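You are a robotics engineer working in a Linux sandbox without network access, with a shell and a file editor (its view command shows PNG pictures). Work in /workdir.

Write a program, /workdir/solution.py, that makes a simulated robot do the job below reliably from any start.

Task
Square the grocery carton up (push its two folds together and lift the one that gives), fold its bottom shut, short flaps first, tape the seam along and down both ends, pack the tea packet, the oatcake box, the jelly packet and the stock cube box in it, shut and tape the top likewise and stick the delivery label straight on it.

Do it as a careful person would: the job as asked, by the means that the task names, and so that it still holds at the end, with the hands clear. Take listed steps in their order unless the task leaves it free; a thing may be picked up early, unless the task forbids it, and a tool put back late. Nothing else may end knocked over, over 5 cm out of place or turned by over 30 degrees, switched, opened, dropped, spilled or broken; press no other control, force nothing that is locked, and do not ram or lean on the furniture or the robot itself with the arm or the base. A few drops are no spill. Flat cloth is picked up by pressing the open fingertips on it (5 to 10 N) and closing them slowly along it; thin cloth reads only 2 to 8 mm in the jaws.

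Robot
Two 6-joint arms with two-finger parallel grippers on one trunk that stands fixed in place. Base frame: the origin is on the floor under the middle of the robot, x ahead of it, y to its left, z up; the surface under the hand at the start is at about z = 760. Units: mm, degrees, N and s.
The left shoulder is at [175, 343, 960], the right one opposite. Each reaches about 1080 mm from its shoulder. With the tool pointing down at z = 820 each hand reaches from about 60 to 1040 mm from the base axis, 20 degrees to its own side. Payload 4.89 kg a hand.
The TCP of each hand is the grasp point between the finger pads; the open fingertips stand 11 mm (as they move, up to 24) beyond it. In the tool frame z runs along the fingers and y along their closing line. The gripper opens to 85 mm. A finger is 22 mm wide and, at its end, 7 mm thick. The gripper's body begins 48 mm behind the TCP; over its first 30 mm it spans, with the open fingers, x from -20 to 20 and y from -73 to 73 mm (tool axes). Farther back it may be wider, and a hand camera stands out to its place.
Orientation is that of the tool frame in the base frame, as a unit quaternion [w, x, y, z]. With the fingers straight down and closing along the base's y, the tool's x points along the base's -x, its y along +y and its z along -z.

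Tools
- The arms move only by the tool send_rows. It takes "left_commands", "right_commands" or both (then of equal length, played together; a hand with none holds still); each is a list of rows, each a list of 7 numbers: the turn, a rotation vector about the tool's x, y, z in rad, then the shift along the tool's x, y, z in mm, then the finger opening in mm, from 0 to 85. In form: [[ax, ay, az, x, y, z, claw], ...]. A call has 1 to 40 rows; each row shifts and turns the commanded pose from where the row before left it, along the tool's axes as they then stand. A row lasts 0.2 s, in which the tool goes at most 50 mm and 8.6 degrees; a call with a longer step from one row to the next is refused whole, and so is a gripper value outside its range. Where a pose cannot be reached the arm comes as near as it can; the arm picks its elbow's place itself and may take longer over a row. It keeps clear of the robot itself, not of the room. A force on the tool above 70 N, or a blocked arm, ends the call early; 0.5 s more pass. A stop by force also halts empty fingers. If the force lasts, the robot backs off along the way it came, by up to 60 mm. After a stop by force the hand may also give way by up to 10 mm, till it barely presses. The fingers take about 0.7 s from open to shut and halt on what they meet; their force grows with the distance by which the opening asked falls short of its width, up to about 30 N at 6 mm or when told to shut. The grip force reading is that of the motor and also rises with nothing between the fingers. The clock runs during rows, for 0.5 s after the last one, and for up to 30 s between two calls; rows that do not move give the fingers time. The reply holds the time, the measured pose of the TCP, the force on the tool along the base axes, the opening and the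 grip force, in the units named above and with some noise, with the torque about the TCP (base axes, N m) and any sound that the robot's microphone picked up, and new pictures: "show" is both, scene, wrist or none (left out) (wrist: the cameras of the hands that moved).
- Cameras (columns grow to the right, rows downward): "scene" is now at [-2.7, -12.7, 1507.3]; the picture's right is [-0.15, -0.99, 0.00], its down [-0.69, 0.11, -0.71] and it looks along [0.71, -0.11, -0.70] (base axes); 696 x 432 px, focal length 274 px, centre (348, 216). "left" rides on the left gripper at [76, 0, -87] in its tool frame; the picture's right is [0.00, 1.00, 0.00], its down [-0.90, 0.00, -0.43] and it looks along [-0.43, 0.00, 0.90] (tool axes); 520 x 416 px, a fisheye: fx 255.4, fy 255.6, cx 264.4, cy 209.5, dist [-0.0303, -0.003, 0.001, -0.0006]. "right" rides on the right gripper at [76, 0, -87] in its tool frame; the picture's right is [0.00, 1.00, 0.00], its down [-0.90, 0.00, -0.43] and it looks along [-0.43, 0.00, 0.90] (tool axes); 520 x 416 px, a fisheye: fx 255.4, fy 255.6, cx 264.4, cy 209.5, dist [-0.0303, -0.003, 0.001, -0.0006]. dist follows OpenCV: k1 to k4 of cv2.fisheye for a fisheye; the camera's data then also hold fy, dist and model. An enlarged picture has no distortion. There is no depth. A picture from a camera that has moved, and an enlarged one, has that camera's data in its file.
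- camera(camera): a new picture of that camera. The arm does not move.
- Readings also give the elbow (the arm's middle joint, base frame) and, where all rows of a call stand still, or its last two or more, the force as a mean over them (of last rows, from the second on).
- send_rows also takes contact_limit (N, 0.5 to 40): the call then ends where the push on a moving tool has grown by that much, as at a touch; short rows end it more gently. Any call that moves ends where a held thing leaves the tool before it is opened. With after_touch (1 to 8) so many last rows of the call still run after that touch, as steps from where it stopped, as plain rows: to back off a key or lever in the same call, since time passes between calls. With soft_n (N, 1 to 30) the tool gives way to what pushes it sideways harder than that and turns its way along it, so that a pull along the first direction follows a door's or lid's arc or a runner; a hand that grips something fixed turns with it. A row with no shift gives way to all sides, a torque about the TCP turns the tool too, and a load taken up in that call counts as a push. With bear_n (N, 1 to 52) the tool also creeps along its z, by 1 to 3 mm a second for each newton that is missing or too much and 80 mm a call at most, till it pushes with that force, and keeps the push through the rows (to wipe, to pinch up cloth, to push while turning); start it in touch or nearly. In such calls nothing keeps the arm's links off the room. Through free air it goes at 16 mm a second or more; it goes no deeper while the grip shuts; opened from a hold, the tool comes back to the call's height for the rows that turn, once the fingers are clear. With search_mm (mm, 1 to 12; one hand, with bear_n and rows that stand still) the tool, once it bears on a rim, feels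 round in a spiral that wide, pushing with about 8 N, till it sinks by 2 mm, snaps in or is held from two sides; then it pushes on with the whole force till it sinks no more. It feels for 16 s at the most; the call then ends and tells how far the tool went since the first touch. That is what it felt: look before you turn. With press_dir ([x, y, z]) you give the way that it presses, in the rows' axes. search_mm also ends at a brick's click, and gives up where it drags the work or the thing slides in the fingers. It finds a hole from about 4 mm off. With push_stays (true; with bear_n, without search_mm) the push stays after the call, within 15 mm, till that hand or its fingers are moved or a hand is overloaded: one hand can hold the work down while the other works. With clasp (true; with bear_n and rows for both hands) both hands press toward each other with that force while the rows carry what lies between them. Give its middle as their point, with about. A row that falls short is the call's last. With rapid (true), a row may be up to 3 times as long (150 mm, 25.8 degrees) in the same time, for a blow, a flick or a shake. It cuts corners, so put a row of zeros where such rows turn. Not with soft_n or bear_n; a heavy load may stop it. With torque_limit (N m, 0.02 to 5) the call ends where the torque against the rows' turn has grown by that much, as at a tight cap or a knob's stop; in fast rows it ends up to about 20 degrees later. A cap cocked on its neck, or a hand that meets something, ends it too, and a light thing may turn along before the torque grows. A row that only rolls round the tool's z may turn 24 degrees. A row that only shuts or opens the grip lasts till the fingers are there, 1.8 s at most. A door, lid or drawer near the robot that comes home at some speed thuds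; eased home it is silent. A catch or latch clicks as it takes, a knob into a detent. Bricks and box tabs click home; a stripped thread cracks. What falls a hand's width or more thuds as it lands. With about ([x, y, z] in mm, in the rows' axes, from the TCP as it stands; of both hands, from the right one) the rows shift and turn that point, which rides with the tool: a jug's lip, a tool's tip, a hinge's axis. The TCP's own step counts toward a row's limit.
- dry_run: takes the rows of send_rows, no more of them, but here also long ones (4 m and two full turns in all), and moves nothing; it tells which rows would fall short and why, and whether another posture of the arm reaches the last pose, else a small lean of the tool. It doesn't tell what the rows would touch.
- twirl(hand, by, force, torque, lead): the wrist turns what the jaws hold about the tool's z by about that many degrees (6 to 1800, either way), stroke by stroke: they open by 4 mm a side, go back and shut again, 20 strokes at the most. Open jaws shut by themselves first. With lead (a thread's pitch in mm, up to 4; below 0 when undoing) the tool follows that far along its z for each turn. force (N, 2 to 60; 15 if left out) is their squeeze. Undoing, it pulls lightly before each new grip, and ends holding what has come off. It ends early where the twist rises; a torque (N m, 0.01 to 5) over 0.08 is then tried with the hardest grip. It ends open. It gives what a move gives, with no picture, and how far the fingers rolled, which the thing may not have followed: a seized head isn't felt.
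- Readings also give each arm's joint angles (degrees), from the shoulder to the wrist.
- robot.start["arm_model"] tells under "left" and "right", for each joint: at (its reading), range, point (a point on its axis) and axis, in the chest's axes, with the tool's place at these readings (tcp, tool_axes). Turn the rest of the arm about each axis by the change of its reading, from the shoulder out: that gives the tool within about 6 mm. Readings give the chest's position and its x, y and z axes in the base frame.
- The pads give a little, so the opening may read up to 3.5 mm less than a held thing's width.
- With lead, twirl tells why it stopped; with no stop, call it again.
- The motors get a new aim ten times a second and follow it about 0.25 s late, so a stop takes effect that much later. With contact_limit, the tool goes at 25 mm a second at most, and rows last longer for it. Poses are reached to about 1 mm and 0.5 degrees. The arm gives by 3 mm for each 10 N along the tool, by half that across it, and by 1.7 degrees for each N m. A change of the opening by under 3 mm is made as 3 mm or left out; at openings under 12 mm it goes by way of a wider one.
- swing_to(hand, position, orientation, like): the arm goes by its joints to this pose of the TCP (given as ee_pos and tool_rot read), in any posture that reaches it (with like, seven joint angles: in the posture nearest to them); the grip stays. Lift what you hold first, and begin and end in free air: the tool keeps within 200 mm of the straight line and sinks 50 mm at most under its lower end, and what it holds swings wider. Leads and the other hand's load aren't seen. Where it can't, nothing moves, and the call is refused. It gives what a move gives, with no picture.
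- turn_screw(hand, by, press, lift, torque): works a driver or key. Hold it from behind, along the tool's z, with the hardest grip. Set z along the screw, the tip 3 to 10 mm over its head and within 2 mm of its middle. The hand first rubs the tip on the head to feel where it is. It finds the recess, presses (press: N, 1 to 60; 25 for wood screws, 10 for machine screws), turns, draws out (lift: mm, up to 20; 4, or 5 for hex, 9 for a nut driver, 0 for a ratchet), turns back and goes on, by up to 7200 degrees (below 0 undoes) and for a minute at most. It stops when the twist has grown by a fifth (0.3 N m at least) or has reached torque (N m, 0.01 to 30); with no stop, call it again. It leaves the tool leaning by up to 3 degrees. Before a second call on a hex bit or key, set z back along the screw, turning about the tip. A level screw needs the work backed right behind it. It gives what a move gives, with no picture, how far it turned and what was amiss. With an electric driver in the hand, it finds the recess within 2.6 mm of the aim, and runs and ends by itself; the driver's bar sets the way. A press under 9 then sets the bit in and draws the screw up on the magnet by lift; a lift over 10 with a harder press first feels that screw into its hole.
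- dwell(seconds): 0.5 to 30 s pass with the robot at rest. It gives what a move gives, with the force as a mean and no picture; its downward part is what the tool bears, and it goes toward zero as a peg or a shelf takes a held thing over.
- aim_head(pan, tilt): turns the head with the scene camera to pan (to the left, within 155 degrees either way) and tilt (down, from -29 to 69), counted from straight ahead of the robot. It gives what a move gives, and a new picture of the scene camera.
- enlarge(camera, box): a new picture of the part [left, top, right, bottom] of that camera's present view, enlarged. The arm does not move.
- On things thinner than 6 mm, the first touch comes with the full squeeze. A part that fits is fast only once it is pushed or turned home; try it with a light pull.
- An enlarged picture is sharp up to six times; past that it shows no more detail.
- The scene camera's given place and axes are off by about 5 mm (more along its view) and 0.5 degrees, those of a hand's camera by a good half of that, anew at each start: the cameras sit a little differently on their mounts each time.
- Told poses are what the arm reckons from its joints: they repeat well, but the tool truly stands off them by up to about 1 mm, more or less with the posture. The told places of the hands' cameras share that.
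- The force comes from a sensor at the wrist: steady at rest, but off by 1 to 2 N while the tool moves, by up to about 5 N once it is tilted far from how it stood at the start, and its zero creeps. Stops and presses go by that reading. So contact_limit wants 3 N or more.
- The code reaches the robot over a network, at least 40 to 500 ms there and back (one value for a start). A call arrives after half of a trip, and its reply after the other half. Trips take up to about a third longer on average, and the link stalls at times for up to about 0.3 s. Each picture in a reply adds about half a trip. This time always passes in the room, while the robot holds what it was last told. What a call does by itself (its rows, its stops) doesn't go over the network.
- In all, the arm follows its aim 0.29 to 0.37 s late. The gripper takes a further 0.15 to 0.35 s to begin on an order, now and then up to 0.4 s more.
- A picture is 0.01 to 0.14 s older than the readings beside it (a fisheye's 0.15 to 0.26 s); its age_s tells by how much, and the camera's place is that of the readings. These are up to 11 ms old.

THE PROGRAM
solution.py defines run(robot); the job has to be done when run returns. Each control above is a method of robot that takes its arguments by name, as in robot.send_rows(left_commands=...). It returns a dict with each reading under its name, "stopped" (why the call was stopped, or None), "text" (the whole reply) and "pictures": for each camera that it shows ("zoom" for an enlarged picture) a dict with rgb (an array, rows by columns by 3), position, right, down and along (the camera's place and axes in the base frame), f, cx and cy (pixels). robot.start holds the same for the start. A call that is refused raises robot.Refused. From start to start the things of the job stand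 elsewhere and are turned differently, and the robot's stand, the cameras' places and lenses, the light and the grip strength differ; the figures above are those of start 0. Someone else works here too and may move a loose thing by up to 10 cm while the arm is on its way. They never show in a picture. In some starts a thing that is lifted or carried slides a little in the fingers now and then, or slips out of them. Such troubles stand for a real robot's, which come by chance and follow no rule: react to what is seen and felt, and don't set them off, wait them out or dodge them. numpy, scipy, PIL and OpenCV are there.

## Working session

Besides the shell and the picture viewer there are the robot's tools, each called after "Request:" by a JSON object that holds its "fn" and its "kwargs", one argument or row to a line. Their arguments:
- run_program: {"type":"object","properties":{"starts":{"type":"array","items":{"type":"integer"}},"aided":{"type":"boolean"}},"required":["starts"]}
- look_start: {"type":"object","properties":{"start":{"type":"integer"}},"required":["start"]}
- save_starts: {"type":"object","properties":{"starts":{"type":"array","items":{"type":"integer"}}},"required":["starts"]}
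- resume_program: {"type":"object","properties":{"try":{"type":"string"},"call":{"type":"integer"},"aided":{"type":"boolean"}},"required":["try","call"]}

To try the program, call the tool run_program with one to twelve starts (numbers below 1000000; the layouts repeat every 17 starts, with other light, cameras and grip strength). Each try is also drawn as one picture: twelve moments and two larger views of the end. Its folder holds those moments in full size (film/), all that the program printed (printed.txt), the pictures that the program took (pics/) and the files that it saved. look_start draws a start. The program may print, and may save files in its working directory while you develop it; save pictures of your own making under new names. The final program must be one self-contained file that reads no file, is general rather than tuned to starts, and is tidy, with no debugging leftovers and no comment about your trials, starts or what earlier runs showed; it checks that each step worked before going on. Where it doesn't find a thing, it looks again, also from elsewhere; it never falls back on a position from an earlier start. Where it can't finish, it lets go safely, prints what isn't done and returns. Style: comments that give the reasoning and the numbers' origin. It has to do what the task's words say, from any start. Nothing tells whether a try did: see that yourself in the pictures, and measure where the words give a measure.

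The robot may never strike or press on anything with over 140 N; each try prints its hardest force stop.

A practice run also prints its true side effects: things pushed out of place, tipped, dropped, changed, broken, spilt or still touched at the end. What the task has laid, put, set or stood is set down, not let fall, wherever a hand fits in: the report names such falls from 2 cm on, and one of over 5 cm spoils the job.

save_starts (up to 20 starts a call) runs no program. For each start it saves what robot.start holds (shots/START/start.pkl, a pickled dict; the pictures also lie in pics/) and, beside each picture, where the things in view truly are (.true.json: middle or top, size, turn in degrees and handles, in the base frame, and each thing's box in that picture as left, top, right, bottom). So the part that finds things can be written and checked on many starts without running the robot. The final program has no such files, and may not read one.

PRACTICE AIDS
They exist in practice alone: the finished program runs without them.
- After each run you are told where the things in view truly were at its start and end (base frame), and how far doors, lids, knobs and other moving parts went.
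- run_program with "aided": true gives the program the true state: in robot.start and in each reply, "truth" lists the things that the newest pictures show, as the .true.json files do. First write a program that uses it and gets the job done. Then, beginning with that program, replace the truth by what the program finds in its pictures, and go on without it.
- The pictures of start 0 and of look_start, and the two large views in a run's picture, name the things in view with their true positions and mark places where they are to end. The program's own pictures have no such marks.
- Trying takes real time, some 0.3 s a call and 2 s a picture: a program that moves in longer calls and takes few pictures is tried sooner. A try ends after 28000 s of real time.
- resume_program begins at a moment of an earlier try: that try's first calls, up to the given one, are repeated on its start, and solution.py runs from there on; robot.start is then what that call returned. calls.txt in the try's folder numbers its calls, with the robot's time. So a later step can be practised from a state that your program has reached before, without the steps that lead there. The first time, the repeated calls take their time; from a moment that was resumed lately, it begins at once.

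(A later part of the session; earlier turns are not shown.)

```bash
cd /workdir/dev; sed -n 1,380p job.py
```

```text
# ---------------------------------------------------------------- the job

TRIES = 4  # for each step
# The gun's weight twists it in the fingers, so they take the handle as near to the roll as they fit, leaning away from
# it by 20 degrees, and 7 mm above its middle to stay off the table. The camera is on the side of the roll and sees it.
GUN_GRIP = vec(-188, 33, 7)
GUN_TO_TOOL = frame((sin(20), 0, -cos(20)), (1, 0, 0))
# A fallen gun is taken this far from its handle's end. It creeps outwards as it swings down, so the stub is as long as
# still passes under the palm: 48 mm, less half of the handle's thickness.
GUN_STUB = 34.0
# The open gripper (146 mm) fits into the carton only on its middle line. So the goods go on two stacks along that line,
# 80 and 54 mm high under a lid at 90, each 15 mm from its end wall.
STACK = {"tea packet": -48.0, "oatcake box": -48.0, "jelly packet": 62.0, "stock cube box": 62.0}
# The leaflet shows the label along one long flap, lapping over the tape: v of its middle, with 4 mm left to the edge.
LABEL_AT = -46.0
LABEL_PINCH = 13.0  # how much of the label the fingers take: the feeder's peel bar is 18 mm in


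class Job(Eyes):
    """The steps of the task. Heights h count from the table; u and v are those of the carton unless said otherwise."""

    def __init__(self, robot):
        super().__init__(robot)
        self.work = self.near = None  # where the carton is folded and taped, and where it is turned over
        self.taken = {}  # for each hand: the pose and opening with which it took what it holds
        self.gun_in_hand = None  # the roller's place and the gun's axes in the tool frame
        self.gun_rest = None  # the same in the base frame, as it lay
        self.gun_place, self.gun_astray = None, False  # where the gun was first found, and whether it may be elsewhere
        self.hub_error = None
        self.packed = []

    def steps(self):
        """Each step's name, the look that tells whether it is done, and the work."""
        def becomes(before, after):
            return lambda: self.see_carton(before, after) == after

        def close(end):
            return [("fold the %s flaps" % end, becomes(end + " open", end + " ajar"), lambda: self.fold_flaps(end)),
                    ("tape the " + end, lambda: self.is_taped(end), lambda: self.tape(end))]

        gun_back = ("put the tape gun back", self.gun_is_back, self.fetch_gun)
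        return [("find the things", lambda: self.work is not None, self.survey),
                ("open the carton", becomes("flat", "skewed"), self.open_tube),
                ("square the carton", becomes("skewed", "square"), self.overbend),
                ("stand the carton bottom up", becomes("square", "bottom open"), self.stand_bottom_up),
                *close("bottom"), gun_back,
                ("tip the carton on its side", becomes("bottom shut", "on its side"),
                 lambda: self.tip_over(MIDDLE["bottom"], FLANK, "on its side")),
                ("stand the carton upright", becomes("on its side", "top open"), lambda: self.tip_over(FLANK, MIDDLE["top"], "top open")),
                *[("pack the " + name, lambda name=name: self.is_packed(name), lambda name=name: self.pack(name)) for name in GOODS],
                *close("top"),
                ("stick the label on", self.is_labelled, self.stick_label), gun_back]

    def achieve(self, done, work):
        """Look, work and look again until a step is done; False if it won't be."""
        for tries in range(TRIES + 1):
            try:
                if done():
                    return True
                if tries < TRIES:
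                    work()
            except (Trouble, self.robot.Refused) as trouble:
                print("Trouble:", trouble)
                if not self.withdraw():
                    break
        return False

    def withdraw(self):
        """Set the carton down, put back what else the hands hold, and park them; False if they can't get clear."""
        for _ in range(TRIES):
            try:
                self.settle()
                if "carton" in self.carries.values():
                    self.carries = {}
                    self.together([[self.here(h, -UP * 60) for h in HANDS]], step=3, contact_limit=4)
                low = [h for h in HANDS if self.aim[h][0][2] < TABLE + CRUISE]
                self.grip(**{h: self.opening[h] if h in self.carries else np.clip(self.width(h) + 12, 30, 85) for h in HANDS})
                for hand in low:
                    ahead = self.gun_in_hand[1][:, 0] if self.carries.get(hand) == "tape gun" else vec(0, 0, 1)
                    # Back out by more than a finger's length, along the fingers or the gun, as far as there is room.
                    with suppress(Trouble):
                        self.move(**{hand: [self.here(hand, -self.aim[hand][1] @ ahead * 55)]}, step=10)
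                self.rest(*[h for h in HANDS if h not in self.carries])
                for hand in list(self.carries):
                    self.put_back(hand)
                self.rest(*HANDS)
                return True
            except (Trouble, self.robot.Refused) as trouble:
                print("Trouble:", trouble)
        return False

    def take(self, hand, name, opening):
        """Note what the hand has just gripped, and how to put it back."""
        self.carries[hand], self.taken[hand] = name, (*self.pose(hand), opening)

    def put_back(self, hand):
        """Set a thing down where it was taken, by feel over the last 22 mm, since it may have slid in the fingers."""
        place, R, opening = self.taken[hand]
        self.fly(hand, (place + UP * 200, R))
        if self.carries[hand] == "tape gun":
            # The gun is long: if it has turned in the fingers, the hand has to lean so that it lands flat.
            self.measure_gun()
            place, R, _ = self.gun_pose(*self.gun_rest)
        self.travel(**{hand: [(place + UP * 22, R)]}, step=25)
        self.touch(hand, -UP * 30, 7)
        if self.carries.pop(hand) == "tape gun":
            self.gun_astray = False
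        self.grip(**{hand: opening})
        self.move(**{hand: [self.here(hand, UP * 100)]})

    def survey(self):
        self.rest(*HANDS)
        self.scan("left", GOODS)
        self.calibrate(min(GOODS, key=lambda name: self.spots[name].x))
        self.scan("right", ("tape gun", "label"))
        self.calibrate("tape gun")
        self.gun_place = self.spots["tape gun"]
        # The search for the carton begins beside the tray.
        x, y = np.median([(self.spots[name].x, self.spots[name].y) for name in GOODS], axis=0)
        self.carton = Spot(x, y - 250, 0)
        # The work is done between the shoulders, on the part of the table that the flat carton frees: 60 mm short of the
        # tray's middle, which keeps the wrists off the leaflet behind, and within the 742 mm at which the right arm still
        # gets over the far flaps. Turned by 30 degrees, the carton can be held from beyond the gun's path without the
        # arms crossing; it is turned over square to the robot, where both wrists have the same room.
        self.work = Spot(min(x - 60, 742), -40, 30)
        self.near = Spot(self.work.x - 25, self.work.y + 5, 0)

    # ------------------------------------------------------------ squaring

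    def open_tube(self):
        """Push the flat carton's two folds together and lift the one that gives: the right one, which lies on top."""
        # The left hand needs 42 mm between the tray and the fold.
        row = np.median([self.carton.local(self.spots[name].at(0, 0, 0))[0] for name in GOODS])
        lack = row + TRAY_WIDTH / 2 + 42 + LENGTH / 2
        if lack > 2:
            self.slide_flat(lack)
            self.see_carton("flat")
        c = self.carton
        self.rest(*HANDS)

        # A finger's flat side would clamp both layers of a fold and lock it, so only an edge may push, at the height of
        # the crease. With the outer edge on the table, leans of 7 and 25 degrees put the inner one at 3 and 9 mm.
        def stop(u, h=0.0, lean=7.0):
            return c.tip((u - 2 * FINGER * cos(lean), -27, h), (sin(lean), 0, -cos(lean)), (-1, 0, 0), 30, (FINGER, 0))

        def push(u, h=0.0):
            return c.tip((u, -27, h + 2 * FINGER * sin(25)), (-sin(25), 0, -cos(25)), (-1, 0, 0), 30, (FINGER, 0))

        left, right = -LENGTH / 2 - 6, LENGTH / 2 + WIDTH + 8
        self.travel(left=[stop(left, 200), stop(left, 30)], right=[push(right, 200), push(right, 30)])
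        self.settle()
        self.move(left=[stop(left, 18)] * 2, right=[push(right, 18)] * 2)
        for hand in HANDS:
            went = self.touch(hand, -UP * 22, 3)
            # A finger that lands on the carton stops at least a board's thickness early.
            if went is None or went < 15.5:
                raise Trouble("a finger did not reach the table beside the carton's fold")
        if self.touch("right", -c.U * 30, 5) is None:
            raise Trouble("the fingers did not find the carton's folds")
        left_at, right_at = self.aim["left"][0] - stop(0)[0], self.aim["right"][0] - push(0)[0]

        def folds(angle):
            """The right fold on its arc, with the end walls at this angle."""
            # The left hand does the first 90 mm of the closing: that moves the carton clear of the tray for the overbend.
            shift = min(90.0, WIDTH * (1 - cos(angle)))
            # Nearly flat, the carton gives only to about 10 N, which is 9.5 mm of the two arms' give.
            squeeze = np.interp(angle, [12, 30], [9.5, 2])
            # The left hand leans out of the way of the rising wall.
            lean = np.interp(angle, [20, 50, 95], [7, 12, 30])
            rise = WIDTH * (sin(angle) - sin(2)) + np.interp(angle, [2, 10], [0, 3])
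            return (shifted(stop(shift, 0, lean), left_at),
                    shifted(push(shift - squeeze - WIDTH * (1 - cos(angle)), rise), right_at))

        self.together([folds(2)] * 3)
        for angles in (np.arange(3, 21), np.arange(24, 101, 4)):
            if self.together([folds(a) for a in angles], step=10, contact_limit=20):
                raise Trouble("the carton did not give")
        self.carton, self.state = c.moved(u=90 - 6), "skewed"
        # The tube springs most of the way back; the finger goes with it, so that it doesn't snap.
        arc = [self.here("right", WIDTH * (c.U * (cos(a) - cos(100)) + UP * (sin(a) - sin(100)))) for a in range(96, 47, -4)]
        self.move(right=arc, step=12)
        self.move(right=[self.here("right", c.U * 35 - UP * 10)], step=4)
        self.move(left=[self.here("left", -c.U * 10), self.here("left", -c.U * 20 + UP * 200)],
                  right=[self.here("right", c.U * 10), self.here("right", c.U * 10 + UP * 120)])

    def slide_flat(self, by):
        """Slide the flat carton to the right under both hands' fingertips; 3 mm past the touch presses with about 7 N."""
        c = self.carton
        poses = [c.tip((u, 0, 30), -UP, (0, -1, 0), 60) for u in (-70, 230)]
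        self.travel(left=[shifted(poses[0], UP * 150), poses[0]], right=[shifted(poses[1], UP * 150), poses[1]])
        for hand in HANDS:
            if self.touch(hand, -UP * 30, 4, 3) is None:
                raise Trouble("the flat carton is not under the fingers")
        press = -UP * 3
        way = [press] * 2 + [press + c.U * (by + 1)] * 3 + [c.U * by + UP * 10]
        self.together([[self.here(h, d) for h in HANDS] for d in way], step=6)
        self.together([[self.here(h, UP * 150) for h in HANDS]])
        self.carton = c.moved(u=by)

    def overbend(self):
        """Bend the tube on past square, to the 135 degrees that its creases allow, so that it springs back to about square."""
        c = self.carton
        self.rest(*HANDS)

        def pin(v, h):
            """The left hand holds the lowest flap down from the robot's side, laid back under the sweep of the upper one."""
            return c.tip((20, v, h), (0, sin(50), -cos(50)), (0, -1, 0), 50, (FINGER, 0))

        def wall(angle, gap=0.0):
            """The right hand pushes the upper fold while that overhangs, and then the wall itself, 20 mm from the fold."""
            if angle < 90:
                u, h = WIDTH * cos(angle) + BOARD * sin(angle), WIDTH * sin(angle) - 20
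            else:
                u, h = (WIDTH - 20) * cos(angle) + BOARD * sin(angle), (WIDTH - 20) * sin(angle) - BOARD * cos(angle)
            return c.tip((LENGTH / 2 + u + gap, 0, BOARD + h), -UP, (-1, 0, 0), 50, (FINGER, 0))

        edge, beside = -WALL / 2 - FLAP, wall(self.skew, 25)
        self.travel(left=[pin(edge - 65, 150), pin(edge - 30, 12)], right=[shifted(beside, UP * 150), beside])
        self.move(left=[pin(edge + 9, 12)] * 2)
        if self.touch("left", -UP * 15) is None:
            raise Trouble("the fingers did not find the flap to hold the carton by")
        self.move(left=[self.here("left", -UP * 5)] * 2)
        self.move(right=[wall(a) for a in np.linspace(self.skew, 126, 18)], step=12)
        # Slowly into the creases' stop; the last 5 degrees are the arm's own give.
        self.move(right=[wall(a) for a in (130, 134, 138, 140, 140, 140)], step=4)
        self.state = "square"
        self.move(right=[wall(a) for a in np.linspace(130, 56, 16)], step=12)
        self.move(left=[self.here("left", UP * 25), self.here("left", UP * 40 - c.V * 80), self.here("left", UP * 250 - c.V * 80)],
                  right=[self.here("right", c.U * 20), self.here("right", c.U * 40 + UP * 80), self.here("right", c.U * 40 + UP * 160)])

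    # ------------------------------------------------------------ turning it over

    def roll(self, hold, start, before, after):
        """Lift the held carton, turn its near side up on the way to its near place, and lower it till it stands.

        `before` and `after` are the heights of its middle, so its lowest edge keeps the same gap all the way: 22 mm,
        enough for the arms' lag and for the carton's sag, and little to fall should it slip.
        """
        def between(t, clear):
            spot = start.towards(self.near, t)
            return hold(spot.at(0, 0, before * cos(90 * t) + after * sin(90 * t) + clear), spot.axes @ turn((1, 0, 0), -90 * t))

        self.carries = dict.fromkeys(HANDS, "carton")
        self.together([between(0, 22)], step=6)
        self.together([between(t, 22) for t in np.linspace(0, 1, 19)[1:]] + [between(1, 10)] * 3, step=15)
        if not self.together([between(1, -8)], step=2, contact_limit=4):
            raise Trouble("the carton did not come to stand on the table")
        self.carries, self.carton = {}, self.near

    def stand_bottom_up(self):
        """An open tube would fold between two hands, so each pinches one of the short bottom flaps, which point at the robot."""
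        c, skew = self.carton, self.skew
        self.rest(*HANDS)

        def pinch(middle, axes, skew=90.0, back=0.0, opening=0.0):
            # The TCP is 15 mm in from the flap's edge. 22 mm above its middle and tilted by 11 degrees, the wrists clear the table.
            along, out = vec(cos(skew), 0, sin(skew)), vec(sin(skew), 0, -cos(skew))
            R = axes @ frame(vec(0, cos(11), 0) - along * sin(11), -along)
            grip = along * 22 - vec(0, WALL / 2 + FLAP - 14.5 + back, 0)
            return [(middle + axes @ (SIDE[h] * (vec(LENGTH / 2, 0, 0) + out * BOARD / 2) + grip), R, opening) for h in HANDS]

        middle = c.at(WIDTH / 2 * cos(skew), 0, BOARD + WIDTH / 2 * sin(skew))
        before = pinch(middle, c.axes, skew, 50, 44)
        above = [(p + UP * 150, turn(c.U, -35) @ R, o) for p, R, o in before]
        self.travel(left=[above[0], before[0]], right=[above[1], before[1]])
        self.settle()
        if self.together([pinch(middle, c.axes, skew, 0, 44)], step=5, contact_limit=8):
            raise Trouble("a finger met the edge of a flap")
        self.grip(left=0, right=0)
        if not all(map(self.pinches_board, HANDS)):
            raise Trouble("a short flap is not between the fingers")
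        # Off the table, the hands take out what is left of the skew.
        self.carries = dict.fromkeys(HANDS, "carton")
        self.together([pinch(middle + UP * 12, c.axes, skew), pinch(middle + UP * 22, c.axes)], step=5)
        self.roll(pinch, Spot(*middle[:2], c.heading), FLANK, MIDDLE["bottom"])
        self.state = "bottom open"
        self.grip(left=40, right=40)
        self.together([[self.here(h, UP * 55) for h in HANDS]])

    def pinches_board(self, hand):
        return BOARD - 2 < self.width(hand) < BOARD + 2.5

    def over_ends(self):
        """The hands' poses above the carton's ends, on the way to and from a clasp."""
        c = self.carton
        return [(c.at(SIDE[h] * (END + 70), -50, 290), c.axes @ frame((-SIDE[h] * 0.4, 0.4, -1), (SIDE[h], 0, 0)), 70) for h in HANDS]

    def clasp(self, height, slant):
        """Take the carton between both hands by its end walls. Gives the function from a pose of it to the hands' poses.

        The fingers point `slant` degrees from straight down towards the far side. They lean in by 30 degrees, so that
        only their tips touch, and are 70 mm open, so that the carton can't swing between them.
        """
        c = self.carton
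        self.rest(*HANDS)

        def hold(middle, axes, reach):
            poses = []
            for hand in HANDS:
                out = vec(SIDE[hand], 0, 0)
                R = axes @ frame(vec(0, sin(slant), -cos(slant)) * cos(30) - out * sin(30), out)
                poses.append((middle + axes @ out * reach - R @ vec(-FINGER, 0, tip_reach(70)), R, 70))
            return poses

        middle = c.at(0, 0, height)
        beside = hold(middle, c.axes, END + 15)
        self.travel(**{h: [above, shifted(pose, SIDE[h] * c.U * 30 + UP * 70), pose]
                       for h, above, pose in zip(HANDS, self.over_ends(), beside)})
        self.settle()
        if not self.together([hold(middle, c.axes, END - 8)], step=2, contact_limit=4):
            raise Trouble("the carton is not between the hands")
        closed = (self.aim["right"][0] - beside[1][0] - self.aim["left"][0] + beside[0][0]) @ c.U
        # Each hand had 15 mm to go; a look errs by less than 6.
        if closed / 2 > -9:
            raise Trouble("a hand met the carton too early")
        # 3.5 mm past the touch is about 10 N a side: several times the carton's weight, and far from crushing it.
        reach = END + 15 + closed / 2 - 3.5
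        self.together([hold(middle, c.axes, reach)] * 3, step=2)
        return lambda at, axes: hold(at, axes, reach)

    def unclasp(self):
        out = self.carton.U
        self.together([[self.here(h, SIDE[h] * out * 15) for h in HANDS]] * 2, step=5)
        self.together([[self.here(h, SIDE[h] * out * 25 + UP * 60) for h in HANDS], self.over_ends()])

    def slide_to(self, goal, height):
        """Slide the standing carton to a place, unless it is as near to it as the arms' reach has room for."""
        start = self.carton
        if start.apart(goal) > 12 or abs(start.heading - goal.heading) > 4:
            hold = self.clasp(height, 15)
            way = [start.towards(goal, t) for t in (*np.linspace(0, 1, 9)[1:], 1)]
            self.together([hold(spot.at(0, 0, height), spot.axes) for spot in way], step=12)
            self.carton = goal
            self.unclasp()
            self.see_carton(self.state)

    def tip_over(self, before, after, state):
        """A quarter turn. The hands begin 12 degrees short of level, so that they end about straight down."""
        self.slide_to(self.near, before)
        self.roll(self.clasp(before, 78), self.carton, before, after)
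        self.state = state
        self.unclasp()

    # ------------------------------------------------------------ folding

    def fold_flaps(self, end):
        """Fold the short flaps in and the long ones over them. Angles count from upright; 90 is shut.

        A crease springs back by about half its bend. A short flap that stands up again would jam a long one, so the
        short ones are held down until a long one lies over them.
        """
        self.slide_to(self.work, MIDDLE[end])
        c, rim = self.carton, RIM[end]

        def against(out, aside, angle, far, along, camera, opening=0.0, gap=0.0):
            """A fingertip on the outer face of the flap on the side `out`, `aside` from its middle and `far` from its crease."""
            out, R = vec(*out, 0), frame(along, camera)
            # The short flaps are creased a board's thickness lower, to lie under the long ones.
            crease = out * (vec(END, FLANK, 0) - BOARD / 2) + np.abs(np.cross(out, UP)) * aside + UP * (rim - BOARD * abs(out[0]))
            up, normal = UP * cos(angle) - out * sin(angle), out * cos(angle) + UP * sin(angle)
            # A fingertip is 7 mm thick: half of that if one finger pushes, all of it for two shut ones.
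            half = 3.5 if opening else 7.0
            clear = BOARD / 2 + gap + FINGER * abs(normal @ R[:, 0]) + half * abs(normal @ R[:, 1])
            finger = (opening / 2 + 3.5) * np.sign(out @ R[:, 1]) if opening else 0.0
            return c.tip(crease + up * far + normal * clear, along, camera, opening, (0, finger))

        def crease(angle, gap=0.0):
            """Both short flaps at once and at their middles: the pushes cancel, so the carton neither slides nor shears."""
            return [against((s, 0), 0, angle, 66, (-s * sin(20), 0, -cos(20)), (s, 0, 0), 60, gap) for s in (-1, 1)]

        def shorts(angle):
            """The left hand takes its flap down first. The right one follows, wide open, so that it ends with one finger
            on each flap's tip (they are 68 mm apart), on the near side, where the far long flap won't meet it."""
            lead, far = np.interp(angle, [35, 65], [35, 95]), np.interp(angle, [60, 90], [68, END - BOARD / 2 - (85 + 7) / 2])
            return (against((-1, 0), 40, lead, 58, (sin(30), 0, -cos(30)), (0, 1, 0)),
                    against((1, 0), -48, angle, far, (0, -sin(10), -cos(10)), (0, -1, 0), 85))

        def pinch(angle, back=0.0, opening=0.0):
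```

```bash
cd /workdir/dev; sed -n 380,745p job.py
```

```text
        def pinch(angle, back=0.0, opening=0.0):
            """The far long flap, pinched at its left end: a push from one side alone would slide the carton."""
            up = vec(0, -sin(angle), cos(angle))
            R = c.axes @ frame(vec(cos(25), 0, 0) - up * sin(25), -up)
            return c.at(*(vec(14 - LENGTH / 2 - back, FLANK - BOARD / 2, rim) + up * 62)), R, opening

        def long(hand, angle, gap=0.0):
            """The right hand on the near long flap, the left on the far one, each on its own half and leaning to its own side."""
            side = SIDE[hand]
            far = np.interp(angle, [0, 60], [74, 58])
            return against((0, -side), side * 55, angle, far, (-side * sin(30), 0, -cos(30)), (0, -1, 0), gap=gap)

        def press_down(hand, since):
            """To 7 degrees past shut, which is the arm's give at the 10 N or so that close the flap."""
            outside = long(hand, since, 15)
            self.travel(**{hand: [shifted(outside, UP * 50), outside]})
            if self.move(**{hand: [long(hand, a) for a in np.linspace(since, 97, 17)]}, step=5, contact_limit=18):
                raise Trouble("a long flap jammed")

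        # A flap folds at about 5 N; three times that means that something is in its way.
        left, right = crease(0, 15)
        self.travel(left=[shifted(left, UP * 45), left], right=[shifted(right, UP * 45), right])
        self.settle()
        if self.together([crease(a) for a in [*np.linspace(0, 98, 26), 98]], step=6, contact_limit=16):
            raise Trouble("the short flaps jammed")
        self.together([crease(a) for a in np.linspace(98, 35, 9)], step=12)
        self.together([[self.here(h, UP * 75 + SIDE[h] * c.U * 15) for h in HANDS]])
        left, right = shorts(35)
        self.travel(left=[shifted(left, UP * 60), left], right=[shifted(right, UP * 60), right])
        self.settle()
        if self.together([shorts(a) for a in np.linspace(35, 92, 20)], step=5, contact_limit=16):
            raise Trouble("the short flaps jammed")

        # At 56 degrees the far flap keeps the short ones down, and the right hand can still get out.
        self.move(left=[self.here("left", UP * 20), self.here("left", UP * 115 - c.U * 50)], step=20)
        self.travel(left=[shifted(pinch(0, 60, 36), UP * 30), pinch(0, 60, 36)])
        self.move(left=[pinch(0, 0, 36)], step=10)
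        self.grip(left=0)
        if not self.pinches_board("left"):
            raise Trouble("the long flap is not between the fingers")
        self.move(left=[pinch(a) for a in range(0, 57, 4)])
        self.move(right=[self.here("right", UP * 20), self.here("right", UP * 120 + c.U * 20)], step=20)
        press_down("right", 0)

        # The near flap now holds the short ones. The far one is let go where it rests, and then pressed shut as well.
        self.move(left=[pinch(a) for a in range(56, 24, -4)])
        self.grip(left=30)
        self.move(left=[pinch(27, 60, 30), shifted(pinch(27, 60, 30), UP * 70)], step=20)
        press_down("left", 24)
        self.state = end + " ajar"
        self.together([[long(h, a) for h in HANDS] for a in np.arange(90, 29, -10)], step=12)
        self.together([[self.here(h, UP * 60 + SIDE[h] * c.U * 80) for h in HANDS]])

    # ------------------------------------------------------------ taping

    def gun_pose(self, place, axes):
        """The right hand's pose that has the gun's roller at a place and its axes (nose, roll, side) so."""
        offset, tilt = self.gun_in_hand
        R = axes @ tilt.T
        return place - R @ offset, R, 0.0

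    def measure_gun(self):
        """See how the gun sits in the fingers; gives where its hub seems to be."""
        photo, (p, R), (offset, tilt) = self.photo("right"), self.pose("right"), self.gun_in_hand
        seen = find_hub(photo, p + R @ (offset + tilt @ HUB), R @ tilt)
        if seen is None:
            raise Trouble("the tape gun does not show in the hand")
        hub, tilt = seen[0], R.T @ seen[1]
        self.gun_in_hand = R.T @ (hub - p) - self.hub_error - tilt @ HUB, tilt
        return hub

    def take_gun(self):
        self.gun_astray = True
        gun = self.see("tape gun")
        axes = np.column_stack([gun.V, -gun.U, UP])
        place, R = gun.at(0, 0, GUN_HEIGHT) + axes @ (GUN_GRIP - HANDLE * (1, 1, 0)), axes @ GUN_TO_TOOL
        # The last joint's range ends just past 171 degrees. If that is too little, the closing fingers turn the gun the rest.
        R = turn(UP, max(0.0, self.joints("right", (place, R))[5] % 360 - 171)) @ R
        self.travel(right=[(place + UP * 170, R, 44), (place + UP * 45, R, 44)])
        self.settle(["right"])
        if self.move(right=[(place, R, 44)], step=5, contact_limit=8):
            raise Trouble("the fingers met the tape gun")
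        self.grip(right=0)
        if not HANDLE_WIDTH - 4 < self.width("right") < HANDLE_WIDTH + 5:
            raise Trouble("the tape gun's handle is not between the fingers")
        self.gun_in_hand, self.hub_error = (-GUN_TO_TOOL.T @ GUN_GRIP, GUN_TO_TOOL.T), np.zeros(3)
        # While the gun still lies on the table the hub's height is known, and shows the camera's error along its view.
        self.hub_error = R.T @ UP * (self.measure_gun()[2] - TABLE - GUN_HEIGHT - HUB[2])
        self.gun_rest = self.pose("right")[0] + R @ (self.gun_in_hand[0] - self.hub_error), R @ GUN_TO_TOOL.T
        self.take("right", "tape gun", 44)
        self.move(right=[self.here("right", UP * 30)], step=6)
        self.move(right=[self.here("right", UP * 270)], step=25)

    def gun_is_back(self):
        """Whether the gun was put back, or else shows hub up and well within the 50 mm and 30 degrees allowed of its place.

        Towards the feeder, where the knuckles may have only 6 mm to spare, its grip must not be off by more than 5.
        """
        if self.gun_astray:
            seen = self.look("right", self.gun_place.at(0, 0, 330), 90).fit(tape_gun(), self.gun_place, 30, 15)
            self.gun_astray = not seen.clear or self.gun_place.local(seen.spot.at(0, GUN_GRIP[0] - HANDLE[0], 0))[0] > 5
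            self.spots["tape gun"] = self.gun_place
        return not self.gun_astray

    def grip_fallen_gun(self):
        """Find the gun however it lies, and grip it near the end of its handle. Gives that place, headed for the nose."""
        name = "fallen gun"
        self.scan("right", [name], 180)
        # From right above the handle's end, whose height isn't known, and with the picture's long side along the gun.
        rough, looks = self.spots[name], {name: (fallen_gun(), (0, 0, 400))}
        gun, (wide, end, lie), *_ = self.find(name, "right", looks, name, rough, rough.heading % 180 - 90)[1]
        gun = gun.moved(v=end + GUN_STUB)
        # Straight down suits any height of the handle; aslant, the fingers get under what overhangs it, or farther out.
        for along in (-UP, unit(gun.V * 0.6 - UP), unit(BASE.V * 0.4 - UP)):
            # The side that faces the camera will be laid on the table, so that has to be the steel plate.
            place, R = gun.at(0, 0, 0) - along * 150, frame(along, gun.V if lie == "plate up" else -gun.V)
            if any(self.arm["right"].posture((place + along * by, R)) is None for by in (0, 140)):
                continue
            roll = self.joints("right", (place, R))[5]
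            R = turn(UP, roll - np.clip(roll, -171, 171)) @ R
            self.fly("right", (place, R, wide + 20))
            # In to what the handle lies on, and back by more than the fingertips advance as they close.
            self.touch("right", along * 140, 4, 5)
            self.move(right=[self.here("right", -along * 6)])
            self.grip(right=0)
            if HANDLE_WIDTH - 4 < self.width("right") < 2 * HANDLE_WIDTH:
                return gun
            self.grip(right=wide + 20)
            self.move(right=[(place, R)], step=15)
        raise Trouble("the tape gun's handle is not between the fingers")

    def fetch_gun(self):
        """Bring a gun that has slipped out of the fingers back to its place, hub up.

        Lifted by the end of its handle it swings down between the fingers, and can then be laid down on either side.
        """
        gun, radius = self.grip_fallen_gun(), -HANDLE_END - GUN_STUB
        # The roller's place: 10 mm farther from the feeder, and less the 15 mm by which the fingertips are ahead of the TCP.
        rest = self.gun_place.moved(-10, -HANDLE[0] - 15)

        def lay(angle, lift=0.0):
            """The handle's end on its arc about the roller's place, from upright at 0 degrees to lying at 90.

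            The fingers point nearly level at first, which swings the nose over to the side away from the camera.
            """
            pitch = np.interp(angle, [45, 90], [80, 20])
            return (rest.at(0, -radius * sin(angle), GUN_HEIGHT + radius * cos(angle) + lift),
                    rest.axes @ frame((0, sin(pitch), -cos(pitch)), (0, -1, -1)))

        self.carries["right"], self.taken["right"] = "fallen gun", (*lay(90), 56)
        # Up on an arc about the roller, so that it doesn't drag, and across with the nose above the feeder and the goods.
        # That high, the arm reaches 880 mm ahead with a lean of 20 degrees.
        self.move(right=[self.here("right", radius * (gun.V * (1 - cos(a)) + UP * sin(a))) for a in (15, 30, 45)], step=15)
        (x, y, _), R = self.aim["right"]
        high = [(vec(min(x, 880), y, TABLE + 400), frame((sin(20), 0, -cos(20)), camera)) for camera in (R[:, 0], -rest.V)]
        self.travel(right=[*high, lay(10, 60), lay(10)], step=25)
        self.move(right=[lay(a) for a in range(10, 81, 5)], step=15)
        # Twice the gun's weight, so that the touch doesn't end where the table only begins to take it over.
        self.touch("right", -UP * 70, 9, 3)
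        # The handle is half as thick again as it is wide, which shows a gun on edge. It balances so up to 24 degrees:
        # tip it by 45, away from the feeder. If that leaves it plate up, the next try turns it over.
        if self.width("right") > 1.25 * HANDLE_WIDTH:
            p, R, _ = self.here("right", UP * 20)
            self.move(right=[(p, R), (p, turn(rest.V, -45) @ R)], step=5, spin=4)
        del self.carries["right"]
        self.grip(right=56)
        self.move(right=[self.here("right", -self.aim["right"][1][:, 2] * 100)], step=15)

    def tape(self, end):
        """One strip: up the right end wall, along the seam and down the left wall, while the left hand holds the carton.

        Tape sticks from about 4 N on the roller. On a wall, 7 N is as much as the grip bears at the gun's lever.
        """
        if not self.achieve(self.gun_is_back, self.fetch_gun):
            raise Trouble("the fallen tape gun could not be picked up")
        self.slide_to(self.work, MIDDLE[end])
        c, top = self.carton, RIM[end] + BOARD / 2
        self.take_gun()

        def gun(u, h, tilt):
            """The roller over the seam's line; the nose points down at tilt 0, and to the right at 90."""
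            nose = c.U * sin(tilt) - UP * cos(tilt)
            return self.gun_pose(c.at(u, 0, h), np.column_stack([nose, np.cross(nose, c.V), -c.V]))

        def hold(h):
            """One finger on each long flap, to both sides of the tape's track, near the left end."""
            return c.tip((-85, 0, h), (sin(25), 0, -cos(25)), (-1, 0, 0), TAPE + 18, (FINGER, 0))

        # The leaflet shows the tape about 50 mm down the ends; it reaches some 10 mm beyond the roller.
        # At a tilt of -33 the roll, which trails the roller, keeps off the wall and the wrist stays high above the table.
        wall, low, first = END + ROLLER, top - 47, -33
        self.travel(right=[gun(wall + 40, top + 90, first), gun(wall + 25, low, first)], step=30)
        # The flaps close at 12 N; the rest of the 20 N keeps the carton from sliding.
        self.travel(left=[hold(top + 110), hold(top + 65)])
        self.tare("left")
        self.move(left=[hold(top - 6)] * 2, step=6)
        self.bear("left", -UP, 20)
        self.measure_gun()
        # The hand leans to make up for a gun that has turned; past 15 degrees it would meet the other arm at the last wall.
        if np.linalg.norm(turn_between(self.gun_in_hand[1], GUN_TO_TOOL.T)) > math.radians(15):
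            raise Trouble("the tape gun has turned too far in the fingers")
        self.move(right=[gun(wall + 5, low, first)], step=4)
        self.tare("right")
        right = wall + 5 - self.bear("right", -c.U, 6.5, 22)
        right -= self.stroke("right", UP * (top - 3 - low), -c.U, 6.5, 20)

        # The long flaps end 5 mm short of the walls. A pressed roller would catch on that step, so it passes corners 4 mm clear.
        corner = [(ROLLER + np.interp(a, [0, 30], [0, 4]), a) for a in range(0, 91, 10)]
        self.move(right=[gun(right - ROLLER + r * cos(a), top + r * sin(a), first * (1 - a / 90)) for r, a in corner], step=4)
        last = LENGTH / 2 - 6
        self.move(right=[gun(last, top + ROLLER + 3, 0)], step=4)
        self.tare("right")
        deck = top + ROLLER + 3 - self.bear("right", -UP, 8, 18)
        deck -= self.stroke("right", -c.U * (last - 10), -UP, 8, 60)

        # Nearly half the seam is taped and keeps the flaps shut, so the left hand can make way.
        self.state = end + " shut"
        self.move(left=[self.here("left", UP * 30), self.here("left", UP * 60 - c.U * 60)], step=15)
        away = shifted(home("left"), UP * 60)
        self.travel(left=[away])
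        deck -= self.stroke("right", -c.U * (last + 10), -UP, 8, 70)

        # With the gun tilted over the left end, the left hand fits in on the far flap. Its 26 N hold the carton against the roller.
        self.move(right=[gun(-last, deck, t) for t in range(0, 53, 4)])
        aside = c.tip((-80, 58, top + 25), (0.8, -0.9, -1), UP, 0)
        wait = shifted(aside, c.V * 40 + UP * 60 - c.U * 120)
        self.travel(left=[wait, aside])
        self.tare("left")
        self.bear("left", -UP, 26, 40)
        corner = [gun(-END - (ROLLER + 4) * sin(a), top + (ROLLER + 4) * cos(a), 52 + a / 5) for a in range(10, 91, 10)]
        self.move(right=corner + [gun(-wall - 4, top - 6, 70)], step=4)
        self.tare("right")
        self.bear("right", c.U, 7, 22)
        self.stroke("right", -UP * (top - 6 - low), c.U, 7, 14)

        # The tape parts on the blade once it is drawn out by 100 mm; aslant, so that the wrist keeps off the left arm.
        self.move(right=[gun(-wall - 20, low, 70), shifted(gun(-wall - 95, low + 10, 70), c.V * 70)], step=10)
        self.move(left=[self.here("left", UP * 25)], right=[shifted(gun(-wall - 50, low + 10, 70), c.V * 20)], step=10)
        self.travel(left=[wait, away])
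        self.travel(right=[gun(-wall - 40, top + 60, 40), gun(0, top + 60, 0), gun(wall + 40, top + 90, first)])
        self.put_back("right")

    def is_taped(self, end):
        """Whether the flaps are shut and tape shows, every 2 mm, along the seam and down both end walls; a speck or two may not."""
        if self.see_carton(end + " ajar", end + " shut") != end + " shut":
            return False
        c, top = self.carton, RIM[end] + BOARD / 2
        bare = bare_stretch(self.plan.photo, c, [(u, top) for u in range(-116, 117, 2)])
        for hand in HANDS:
            photo = self.look(hand, c.at(SIDE[hand] * 250, 0, top + 160), c.heading).photo
            bare += bare_stretch(photo, c, [(SIDE[hand] * END, top - down) for down in range(8, 39, 2)])
        return bare < 4

    # ------------------------------------------------------------ packing

    def floor_for(self, name):
        """The height that a good is to stand on: the two layers of bottom flaps, and what is already on its stack."""
        return 2 * BOARD + sum(GOODS[other][2] for other in self.packed if STACK[other] == STACK[name])

    def is_packed(self, name):
        self.see_carton("top open")
        seen = self.plan.fit(packet(name, self.floor_for(name)), self.carton, WIDTH / 2, 180)
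        inside = np.all(np.abs(self.carton.local(seen.spot.at(0, 0, 0))[:2]) < (END, FLANK))
        # The goods are much alike in shape, and the oatcake box is nearly the board's colour: ask for strong edges all round.
        if inside and seen.clear and seen.edges > 0.6:
            self.packed.append(name)
        return name in self.packed

    def pack(self, name):
        c, (_, wide, high), u = self.carton, GOODS[name], STACK[name]
        good, inward = self.see(name), -np.sign(u)
        # The fingertips go 19 mm down the good's sides, and stay 12 mm above its base. They take it 12 mm off its middle,
        # with the camera on that side: in the carton, that is the side away from the end wall.
        depth, offset = min(19.0, high - 12.0), 12.0
        way = -math.copysign(1, good.U @ c.U)
        # The goods lie about 25 mm apart, so the fingers open by only 9 mm a side.
        above = good.tip((offset * way, 0, TRAY_FLOOR + high + 25), -UP, (way, 0, 0), wide + 18)
        self.travel(left=[shifted(above, UP * 30 - BASE.V * 25), above])
        if self.touch("left", -UP * (25 + depth), 8, 5) is not None:
            raise Trouble("the fingers met the " + name)
        # 4 mm under its width holds a light box, and stays short of the full squeeze, which might spoil it.
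        self.grip(left=wide - 4)
        if not wide - 2.8 < self.width("left") < wide + 4:
            raise Trouble("the %s is not between the fingers" % name)
        self.take("left", name, wide + 18)
        self.move(left=[self.here("left", UP * 15), self.here("left", UP * 45 - good.V * 10)], step=10)

        # Across with its base 25 mm above the flaps, and down by feel till it stands.
        over = c.tip((u + offset * inward, 0, RIM["top"] + FLAP + 25 + high - depth), -UP, (inward, 0, 0), wide - 4)
        risen = vec(min(good.x, self.work.x), good.y, over[0][2]), above[1]
        self.travel(left=[risen, over], step=30)
        down = over[0][2] - tip_reach(wide) - (TABLE + self.floor_for(name) + high - depth)
        went = self.touch("left", -UP * (down + 12), 4, 5)
        # It may have slid a little in the fingers, but not by half the height of the lowest good.
        if went is None or went < down - 14:
            raise Trouble("the %s did not go down into the carton" % name)
        del self.carries["left"]
        self.grip(left=wide + 12)
        self.move(left=[over[:2]], step=25)

    # ------------------------------------------------------------ labelling

    def is_labelled(self):
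        self.see_carton("top shut")
        return self.plan.fit(label(RIM["top"] + BOARD), self.carton.moved(v=LABEL_AT, by=90), 60, 30).clear

    def stick_label(self):
        """Peel the label off by the end that overhangs the feeder, lay it free end first, and wipe it down."""
        c, top, half = self.carton, RIM["top"] + BOARD / 2, LABEL[1] / 2
        sheet = self.see("label")

        def pinch(v, h=0.0):
            """As near to level as the wrist gets over the table, and open just enough for the lower finger to pass under."""
            return *sheet.tip((0, v - half, FEEDER + h), (0, sin(74), -cos(74)), (1, 0, 0), 0)[:2], 24

        def hold(at, u, h, pitch, opening=0.0):
            """The label trails to the left; u is where its middle would lie. The fingers point `pitch` from straight down."""
            return at.tip((u + half - LABEL_PINCH - 2, LABEL_AT, top + h), (-sin(pitch), 0, -cos(pitch)), (0, 1, 0), opening)

        def wipe(u, h):
            """Two fingertips, each a sixth of the label's width in from a long edge."""
            return c.tip((u, LABEL_AT, top + h), (sin(20), 0, -cos(20)), (-1, 0, 0), 44, (FINGER, 0))

        self.travel(right=[pinch(-53, 120), pinch(-18, 8)])
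        self.settle(["right"])
        if self.move(right=[pinch(-10), pinch(LABEL_PINCH)], step=4, contact_limit=6):
            raise Trouble("the fingers met the label feeder")
        self.grip(right=0)
        self.take("right", "label", 24)
        self.move(right=[self.here("right", UP * 30)], step=2)
        self.move(right=[self.here("right", UP * 40 - sheet.V * 10)], step=4)

        # Paper doesn't show in the finger opening, so the left camera tells whether and how it hangs in the fingers:
        # at a height where its sagging end is clear of the carton, and 20 mm farther in, where there is brown all round it.
        over, hanging = c.moved(v=20), c.moved(-8, LABEL_AT + 20, 90)
        self.travel(right=[self.here("right", UP * 140), hold(c, 23, 170, 70), hold(over, -5, 75, 70)], step=30)
        plan = self.look("left", hanging.at(0, 0, top + 75 + 260), c.heading)
        seen = plan.fit(label(top + 79, [(90 - 70, sag) for sag in range(6, 36, 2)]), hanging, 30, 15)
        if not seen.clear:
            del self.carries["right"]
            raise Trouble("the label is not in the fingers")
        # The frame in which the same hold puts the label straight and in its place.
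        at = c.moved(-8, LABEL_AT, 90).moved(*seen.spot.local(over.at(0, 0, 0))[:2], c.heading - seen.spot.heading)
        self.travel(left=[wipe(-120, 220)])
        self.move(right=[hold(at, -5, 75, 70)] * 2, step=3)
        # As the label flattens on the way down it takes 5 mm more length. The hand steepens to keep its knuckles off the carton.
        self.move(right=[hold(at, *way) for way in ((-5, 56, 70), (-3, 45, 68), (-1, 35, 65), (0, 25, 61), (0, 16, 57))], step=3)

        # The left hand presses the laid end on, so that the label stays as the sticky end comes off the right finger.
        self.travel(left=[wipe(-40, 100), wipe(-35, 8)])
        self.tare("left")
        self.bear("left", -UP, 8, 22)
        del self.carries["right"]
        self.move(right=[hold(at, 0, 20, 57, 14)] * 5)
        self.move(right=[hold(at, 53, 36, 57, 14)], step=4)

        # Wiping would drag the carton along, so the right hand holds it by the far flap. Out to each end of the label in turn.
        steady = c.tip((95, 45, top + 8), (-sin(35), 0, -cos(35)), (1, 0, 0), 30, (FINGER, 0))
        self.travel(right=[hold(at, 90, 80, 57, 14), shifted(steady, UP * 50), steady])
        self.tare("right")
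        self.bear("right", -UP, 20, 30)
        self.stroke("left", c.U * (half + 30), -UP, 8, 32)
        self.move(left=[self.here("left", UP * 15), wipe(-25, 12), wipe(-25, 5)], step=10)
        self.bear("left", -UP, 8, 22)
        self.stroke("left", -c.U * (half - 29), -UP, 8, 32)
        self.together([[self.here(h, UP * 25) for h in HANDS]], step=8)
```

Request:
{"fn": "resume_program", "kwargs": {
  "try": "065_start20414",
  "call": 386,
  "aided": true
}}

```text
start 20414: the program crashed; ended at 1390 s after 77 calls; force stops 0; side effects: none; picture: runs/066_start20414/film.png
truly, at the start (base frame, mm): grocery carton middle [742.0, 72.0, 762.0], turned -91.0 degrees; tea packet middle [637.0, 320.0, 784.0], turned -89.0 degrees; grocery carton inside top [698.0, 72.0, 848.0], turned -91.0 degrees; oatcake box middle [716.0, 319.0, 784.0], turned -93.0 degrees; jelly packet middle [795.0, 318.0, 778.0], turned -90.0 degrees; stock cube box middle [874.0, 317.0, 777.0], turned -94.0 degrees; delivery label middle [719.0, -476.0, 835.0], turned -91.0 degrees; grocery carton back bottom flap middle [646.0, -97.0, 772.0], turned to 0.0 degrees (shut 90.0, open 0.0); grocery tray middle [755.0, 318.0, 766.0], turned -91.0 degrees; grocery carton back wall middle [740.0, -98.0, 772.0], turned to 178.0 degrees (shut 90.0, open 0.0); grocery carton left bottom flap middle [653.0, 108.0, 769.0], turned to 0.0 degrees (shut 90.0, open 0.0); grocery carton front bottom flap middle [648.0, 73.0, 762.0], turned to 0.0 degrees (shut 90.0, open 0.0); grocery carton left wall middle [743.0, 107.0, 769.0], turned to 2.0 degrees (shut 90.0, open 0.0); red tape gun middle [758.0, -327.0, 789.0], turned -1.0 degrees; grocery carton back top flap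 middle [834.0, -99.0, 772.0], turned to 0.0 degrees (shut 90.0, open 0.0)
truly, at the end (base frame, mm): grocery carton middle [775.0, 10.0, 812.0], turned -58.0 degrees; tea packet middle [678.0, 1.0, 787.0], turned 122.0 degrees; grocery carton inside top [702.0, -36.0, 768.0], turned -58.0 degrees; oatcake box middle [678.0, 0.0, 827.0], turned 122.0 degrees; jelly packet middle [736.0, -91.0, 781.0], turned -58.0 degrees; stock cube box middle [737.0, -90.0, 808.0], turned -58.0 degrees; delivery label middle [719.0, -476.0, 835.0], turned -91.0 degrees; label feeder middle [745.0, -477.0, 797.0], turned -91.0 degrees; red tape gun middle [769.0, -315.0, 789.0], turned 3.0 degrees; grocery carton right wall middle [767.0, -141.0, 812.0], turned to 88.8 degrees (shut 90.0, open 0.0); grocery carton right top flap middle [744.0, -104.0, 860.0], turned to 88.3 degrees (shut 90.0, open 0.0); grocery carton back top flap middle [659.0, -67.0, 890.0], turned to 52.1 degrees (shut 90.0, open 0.0); grocery carton back wall middle [630.0, -85.0, 812.0], turned to 91.2 degrees (shut 90.0, open 0.0); grocery tray middle [755.0, 318.0, 766.0], turned -91.0 degrees; grocery carton back bottom flap middle [666.0, -62.0, 762.0], turned to 90.0 degrees (shut 90.0, open 0.0); grocery carton front top flap middle [749.0, -6.0, 894.0], turned to 44.6 degrees (shut 90.0, open 0.0)
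truly, parts that move: grocery carton back bottom flap turns from 90 (shut) to 0 (open) degrees: 0 at the start, 0 to 90.3 on the way, 90 at the end; grocery carton back wall turns from 90 (shut) to 0 (open) degrees: 178 at the start, 45 to 178 on the way, 91.2 at the end; grocery carton left bottom flap turns from 90 (shut) to 0 (open) degrees: 0 at the start, -0.1 to 96.9 on the way, 89.7 at the end; grocery carton front bottom flap turns from 90 (shut) to 0 (open) degrees: 0 at the start, 0 to 90.3 on the way, 90 at the end; grocery carton left wall turns from 90 (shut) to 0 (open) degrees: 2 at the start, 2 to 135 on the way, 88.8 at the end; grocery carton back top flap turns from 90 (shut) to 0 (open) degrees: 0 at the start, 0 to 90.1 on the way, 52.1 at the end; grocery carton left top flap turns from 90 (shut) to 0 (open) degrees: 0 at the start, 0 to 96.3 on the way, 87.9 at the end; grocery carton front top flap turns from 90 (shut) to 0 (open) degrees: 0 at the start, -0.4 to 90.1 on the way, 44.6 at the end
Traceback (most recent call last):
  File "solution.py", line 1742, in run
    drops(g, c, Spot(697, -40, 30), 'top', (30, 60, 100, 160, 240, 0.15, 0.6, 0.95))
    ~~~~~^^^^^^^^^^^^^^^^^^^^^^^^^^^^^^^^^^^^^^^^^^^^^^^^^^^^^^^^^^^^^^^^^^^^^^^^^^^
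  File "solution.py", line 1728, in drops
    g.move = short; g.take_gun(); g.move = plain
                    ~~~~~~~~~~^^
  File "solution.py", line 1272, in take_gun
    gun = self.see("tape gun")
  File "solution.py", line 774, in see
    self.spots[name] = self.find(name, hand, {name: (parts, (0, 0, 330))}, name, self.spots[name], 90)[1].spot
                       ~~~~~~~~~^^^^^^^^^^^^^^^^^^^^^^^^^^^^^^^^^^^^^^^^^^^^^^^^^^^^^^^^^^^^^^^^^^^^^^
  File "solution.py", line 1665, in find
    state, seen = super().find(name, *a)
                  ~~~~~~~~~~~~^^^^^^^^^^
  File "solution.py", line 761, in find
    plan = self.look(hand, eye, side)
  File "solution.py", line 747, in look
    self.plan = Plan(self.photo(hand))
                     ~~~~~~~~~~^^^^^^
  File "solution.py", line 733, in photo
    return Photo(self.robot.camera(camera=hand)["pictures"][hand], self.pose(hand)[1] @ self.offset[hand])
                 ~~~~~~~~~~~~~~~~~^^^^^^^^^^^^^
  File "solution.py", line 1610, in call
    pickle.dump(dict(pic=p, truth=truth(r), who=who, now={k: v for k, v in g.now.items() if k not in ('pictures', 'truth')}, state=snapshot(g)), open('pic_%03d.pkl' % s.n, 'wb'))
    ~~~~~~~~~~~^^^^^^^^^^^^^^^^^^^^^^^^^^^^^^^^^^^^^^^^^^^^^^^^^^^^^^^^^^^^^^^^^^^^^^^^^^^^^^^^^^^^^^^^^^^^^^^^^^^^^^^^^^^^^^^^^^^^^^^^^^^^^^^^^^^^^^^^^^^^^^^^^^^^^^^^^^^^^^^^^^^
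AttributeError: Can't get local object 'drops.<locals>.short'
```

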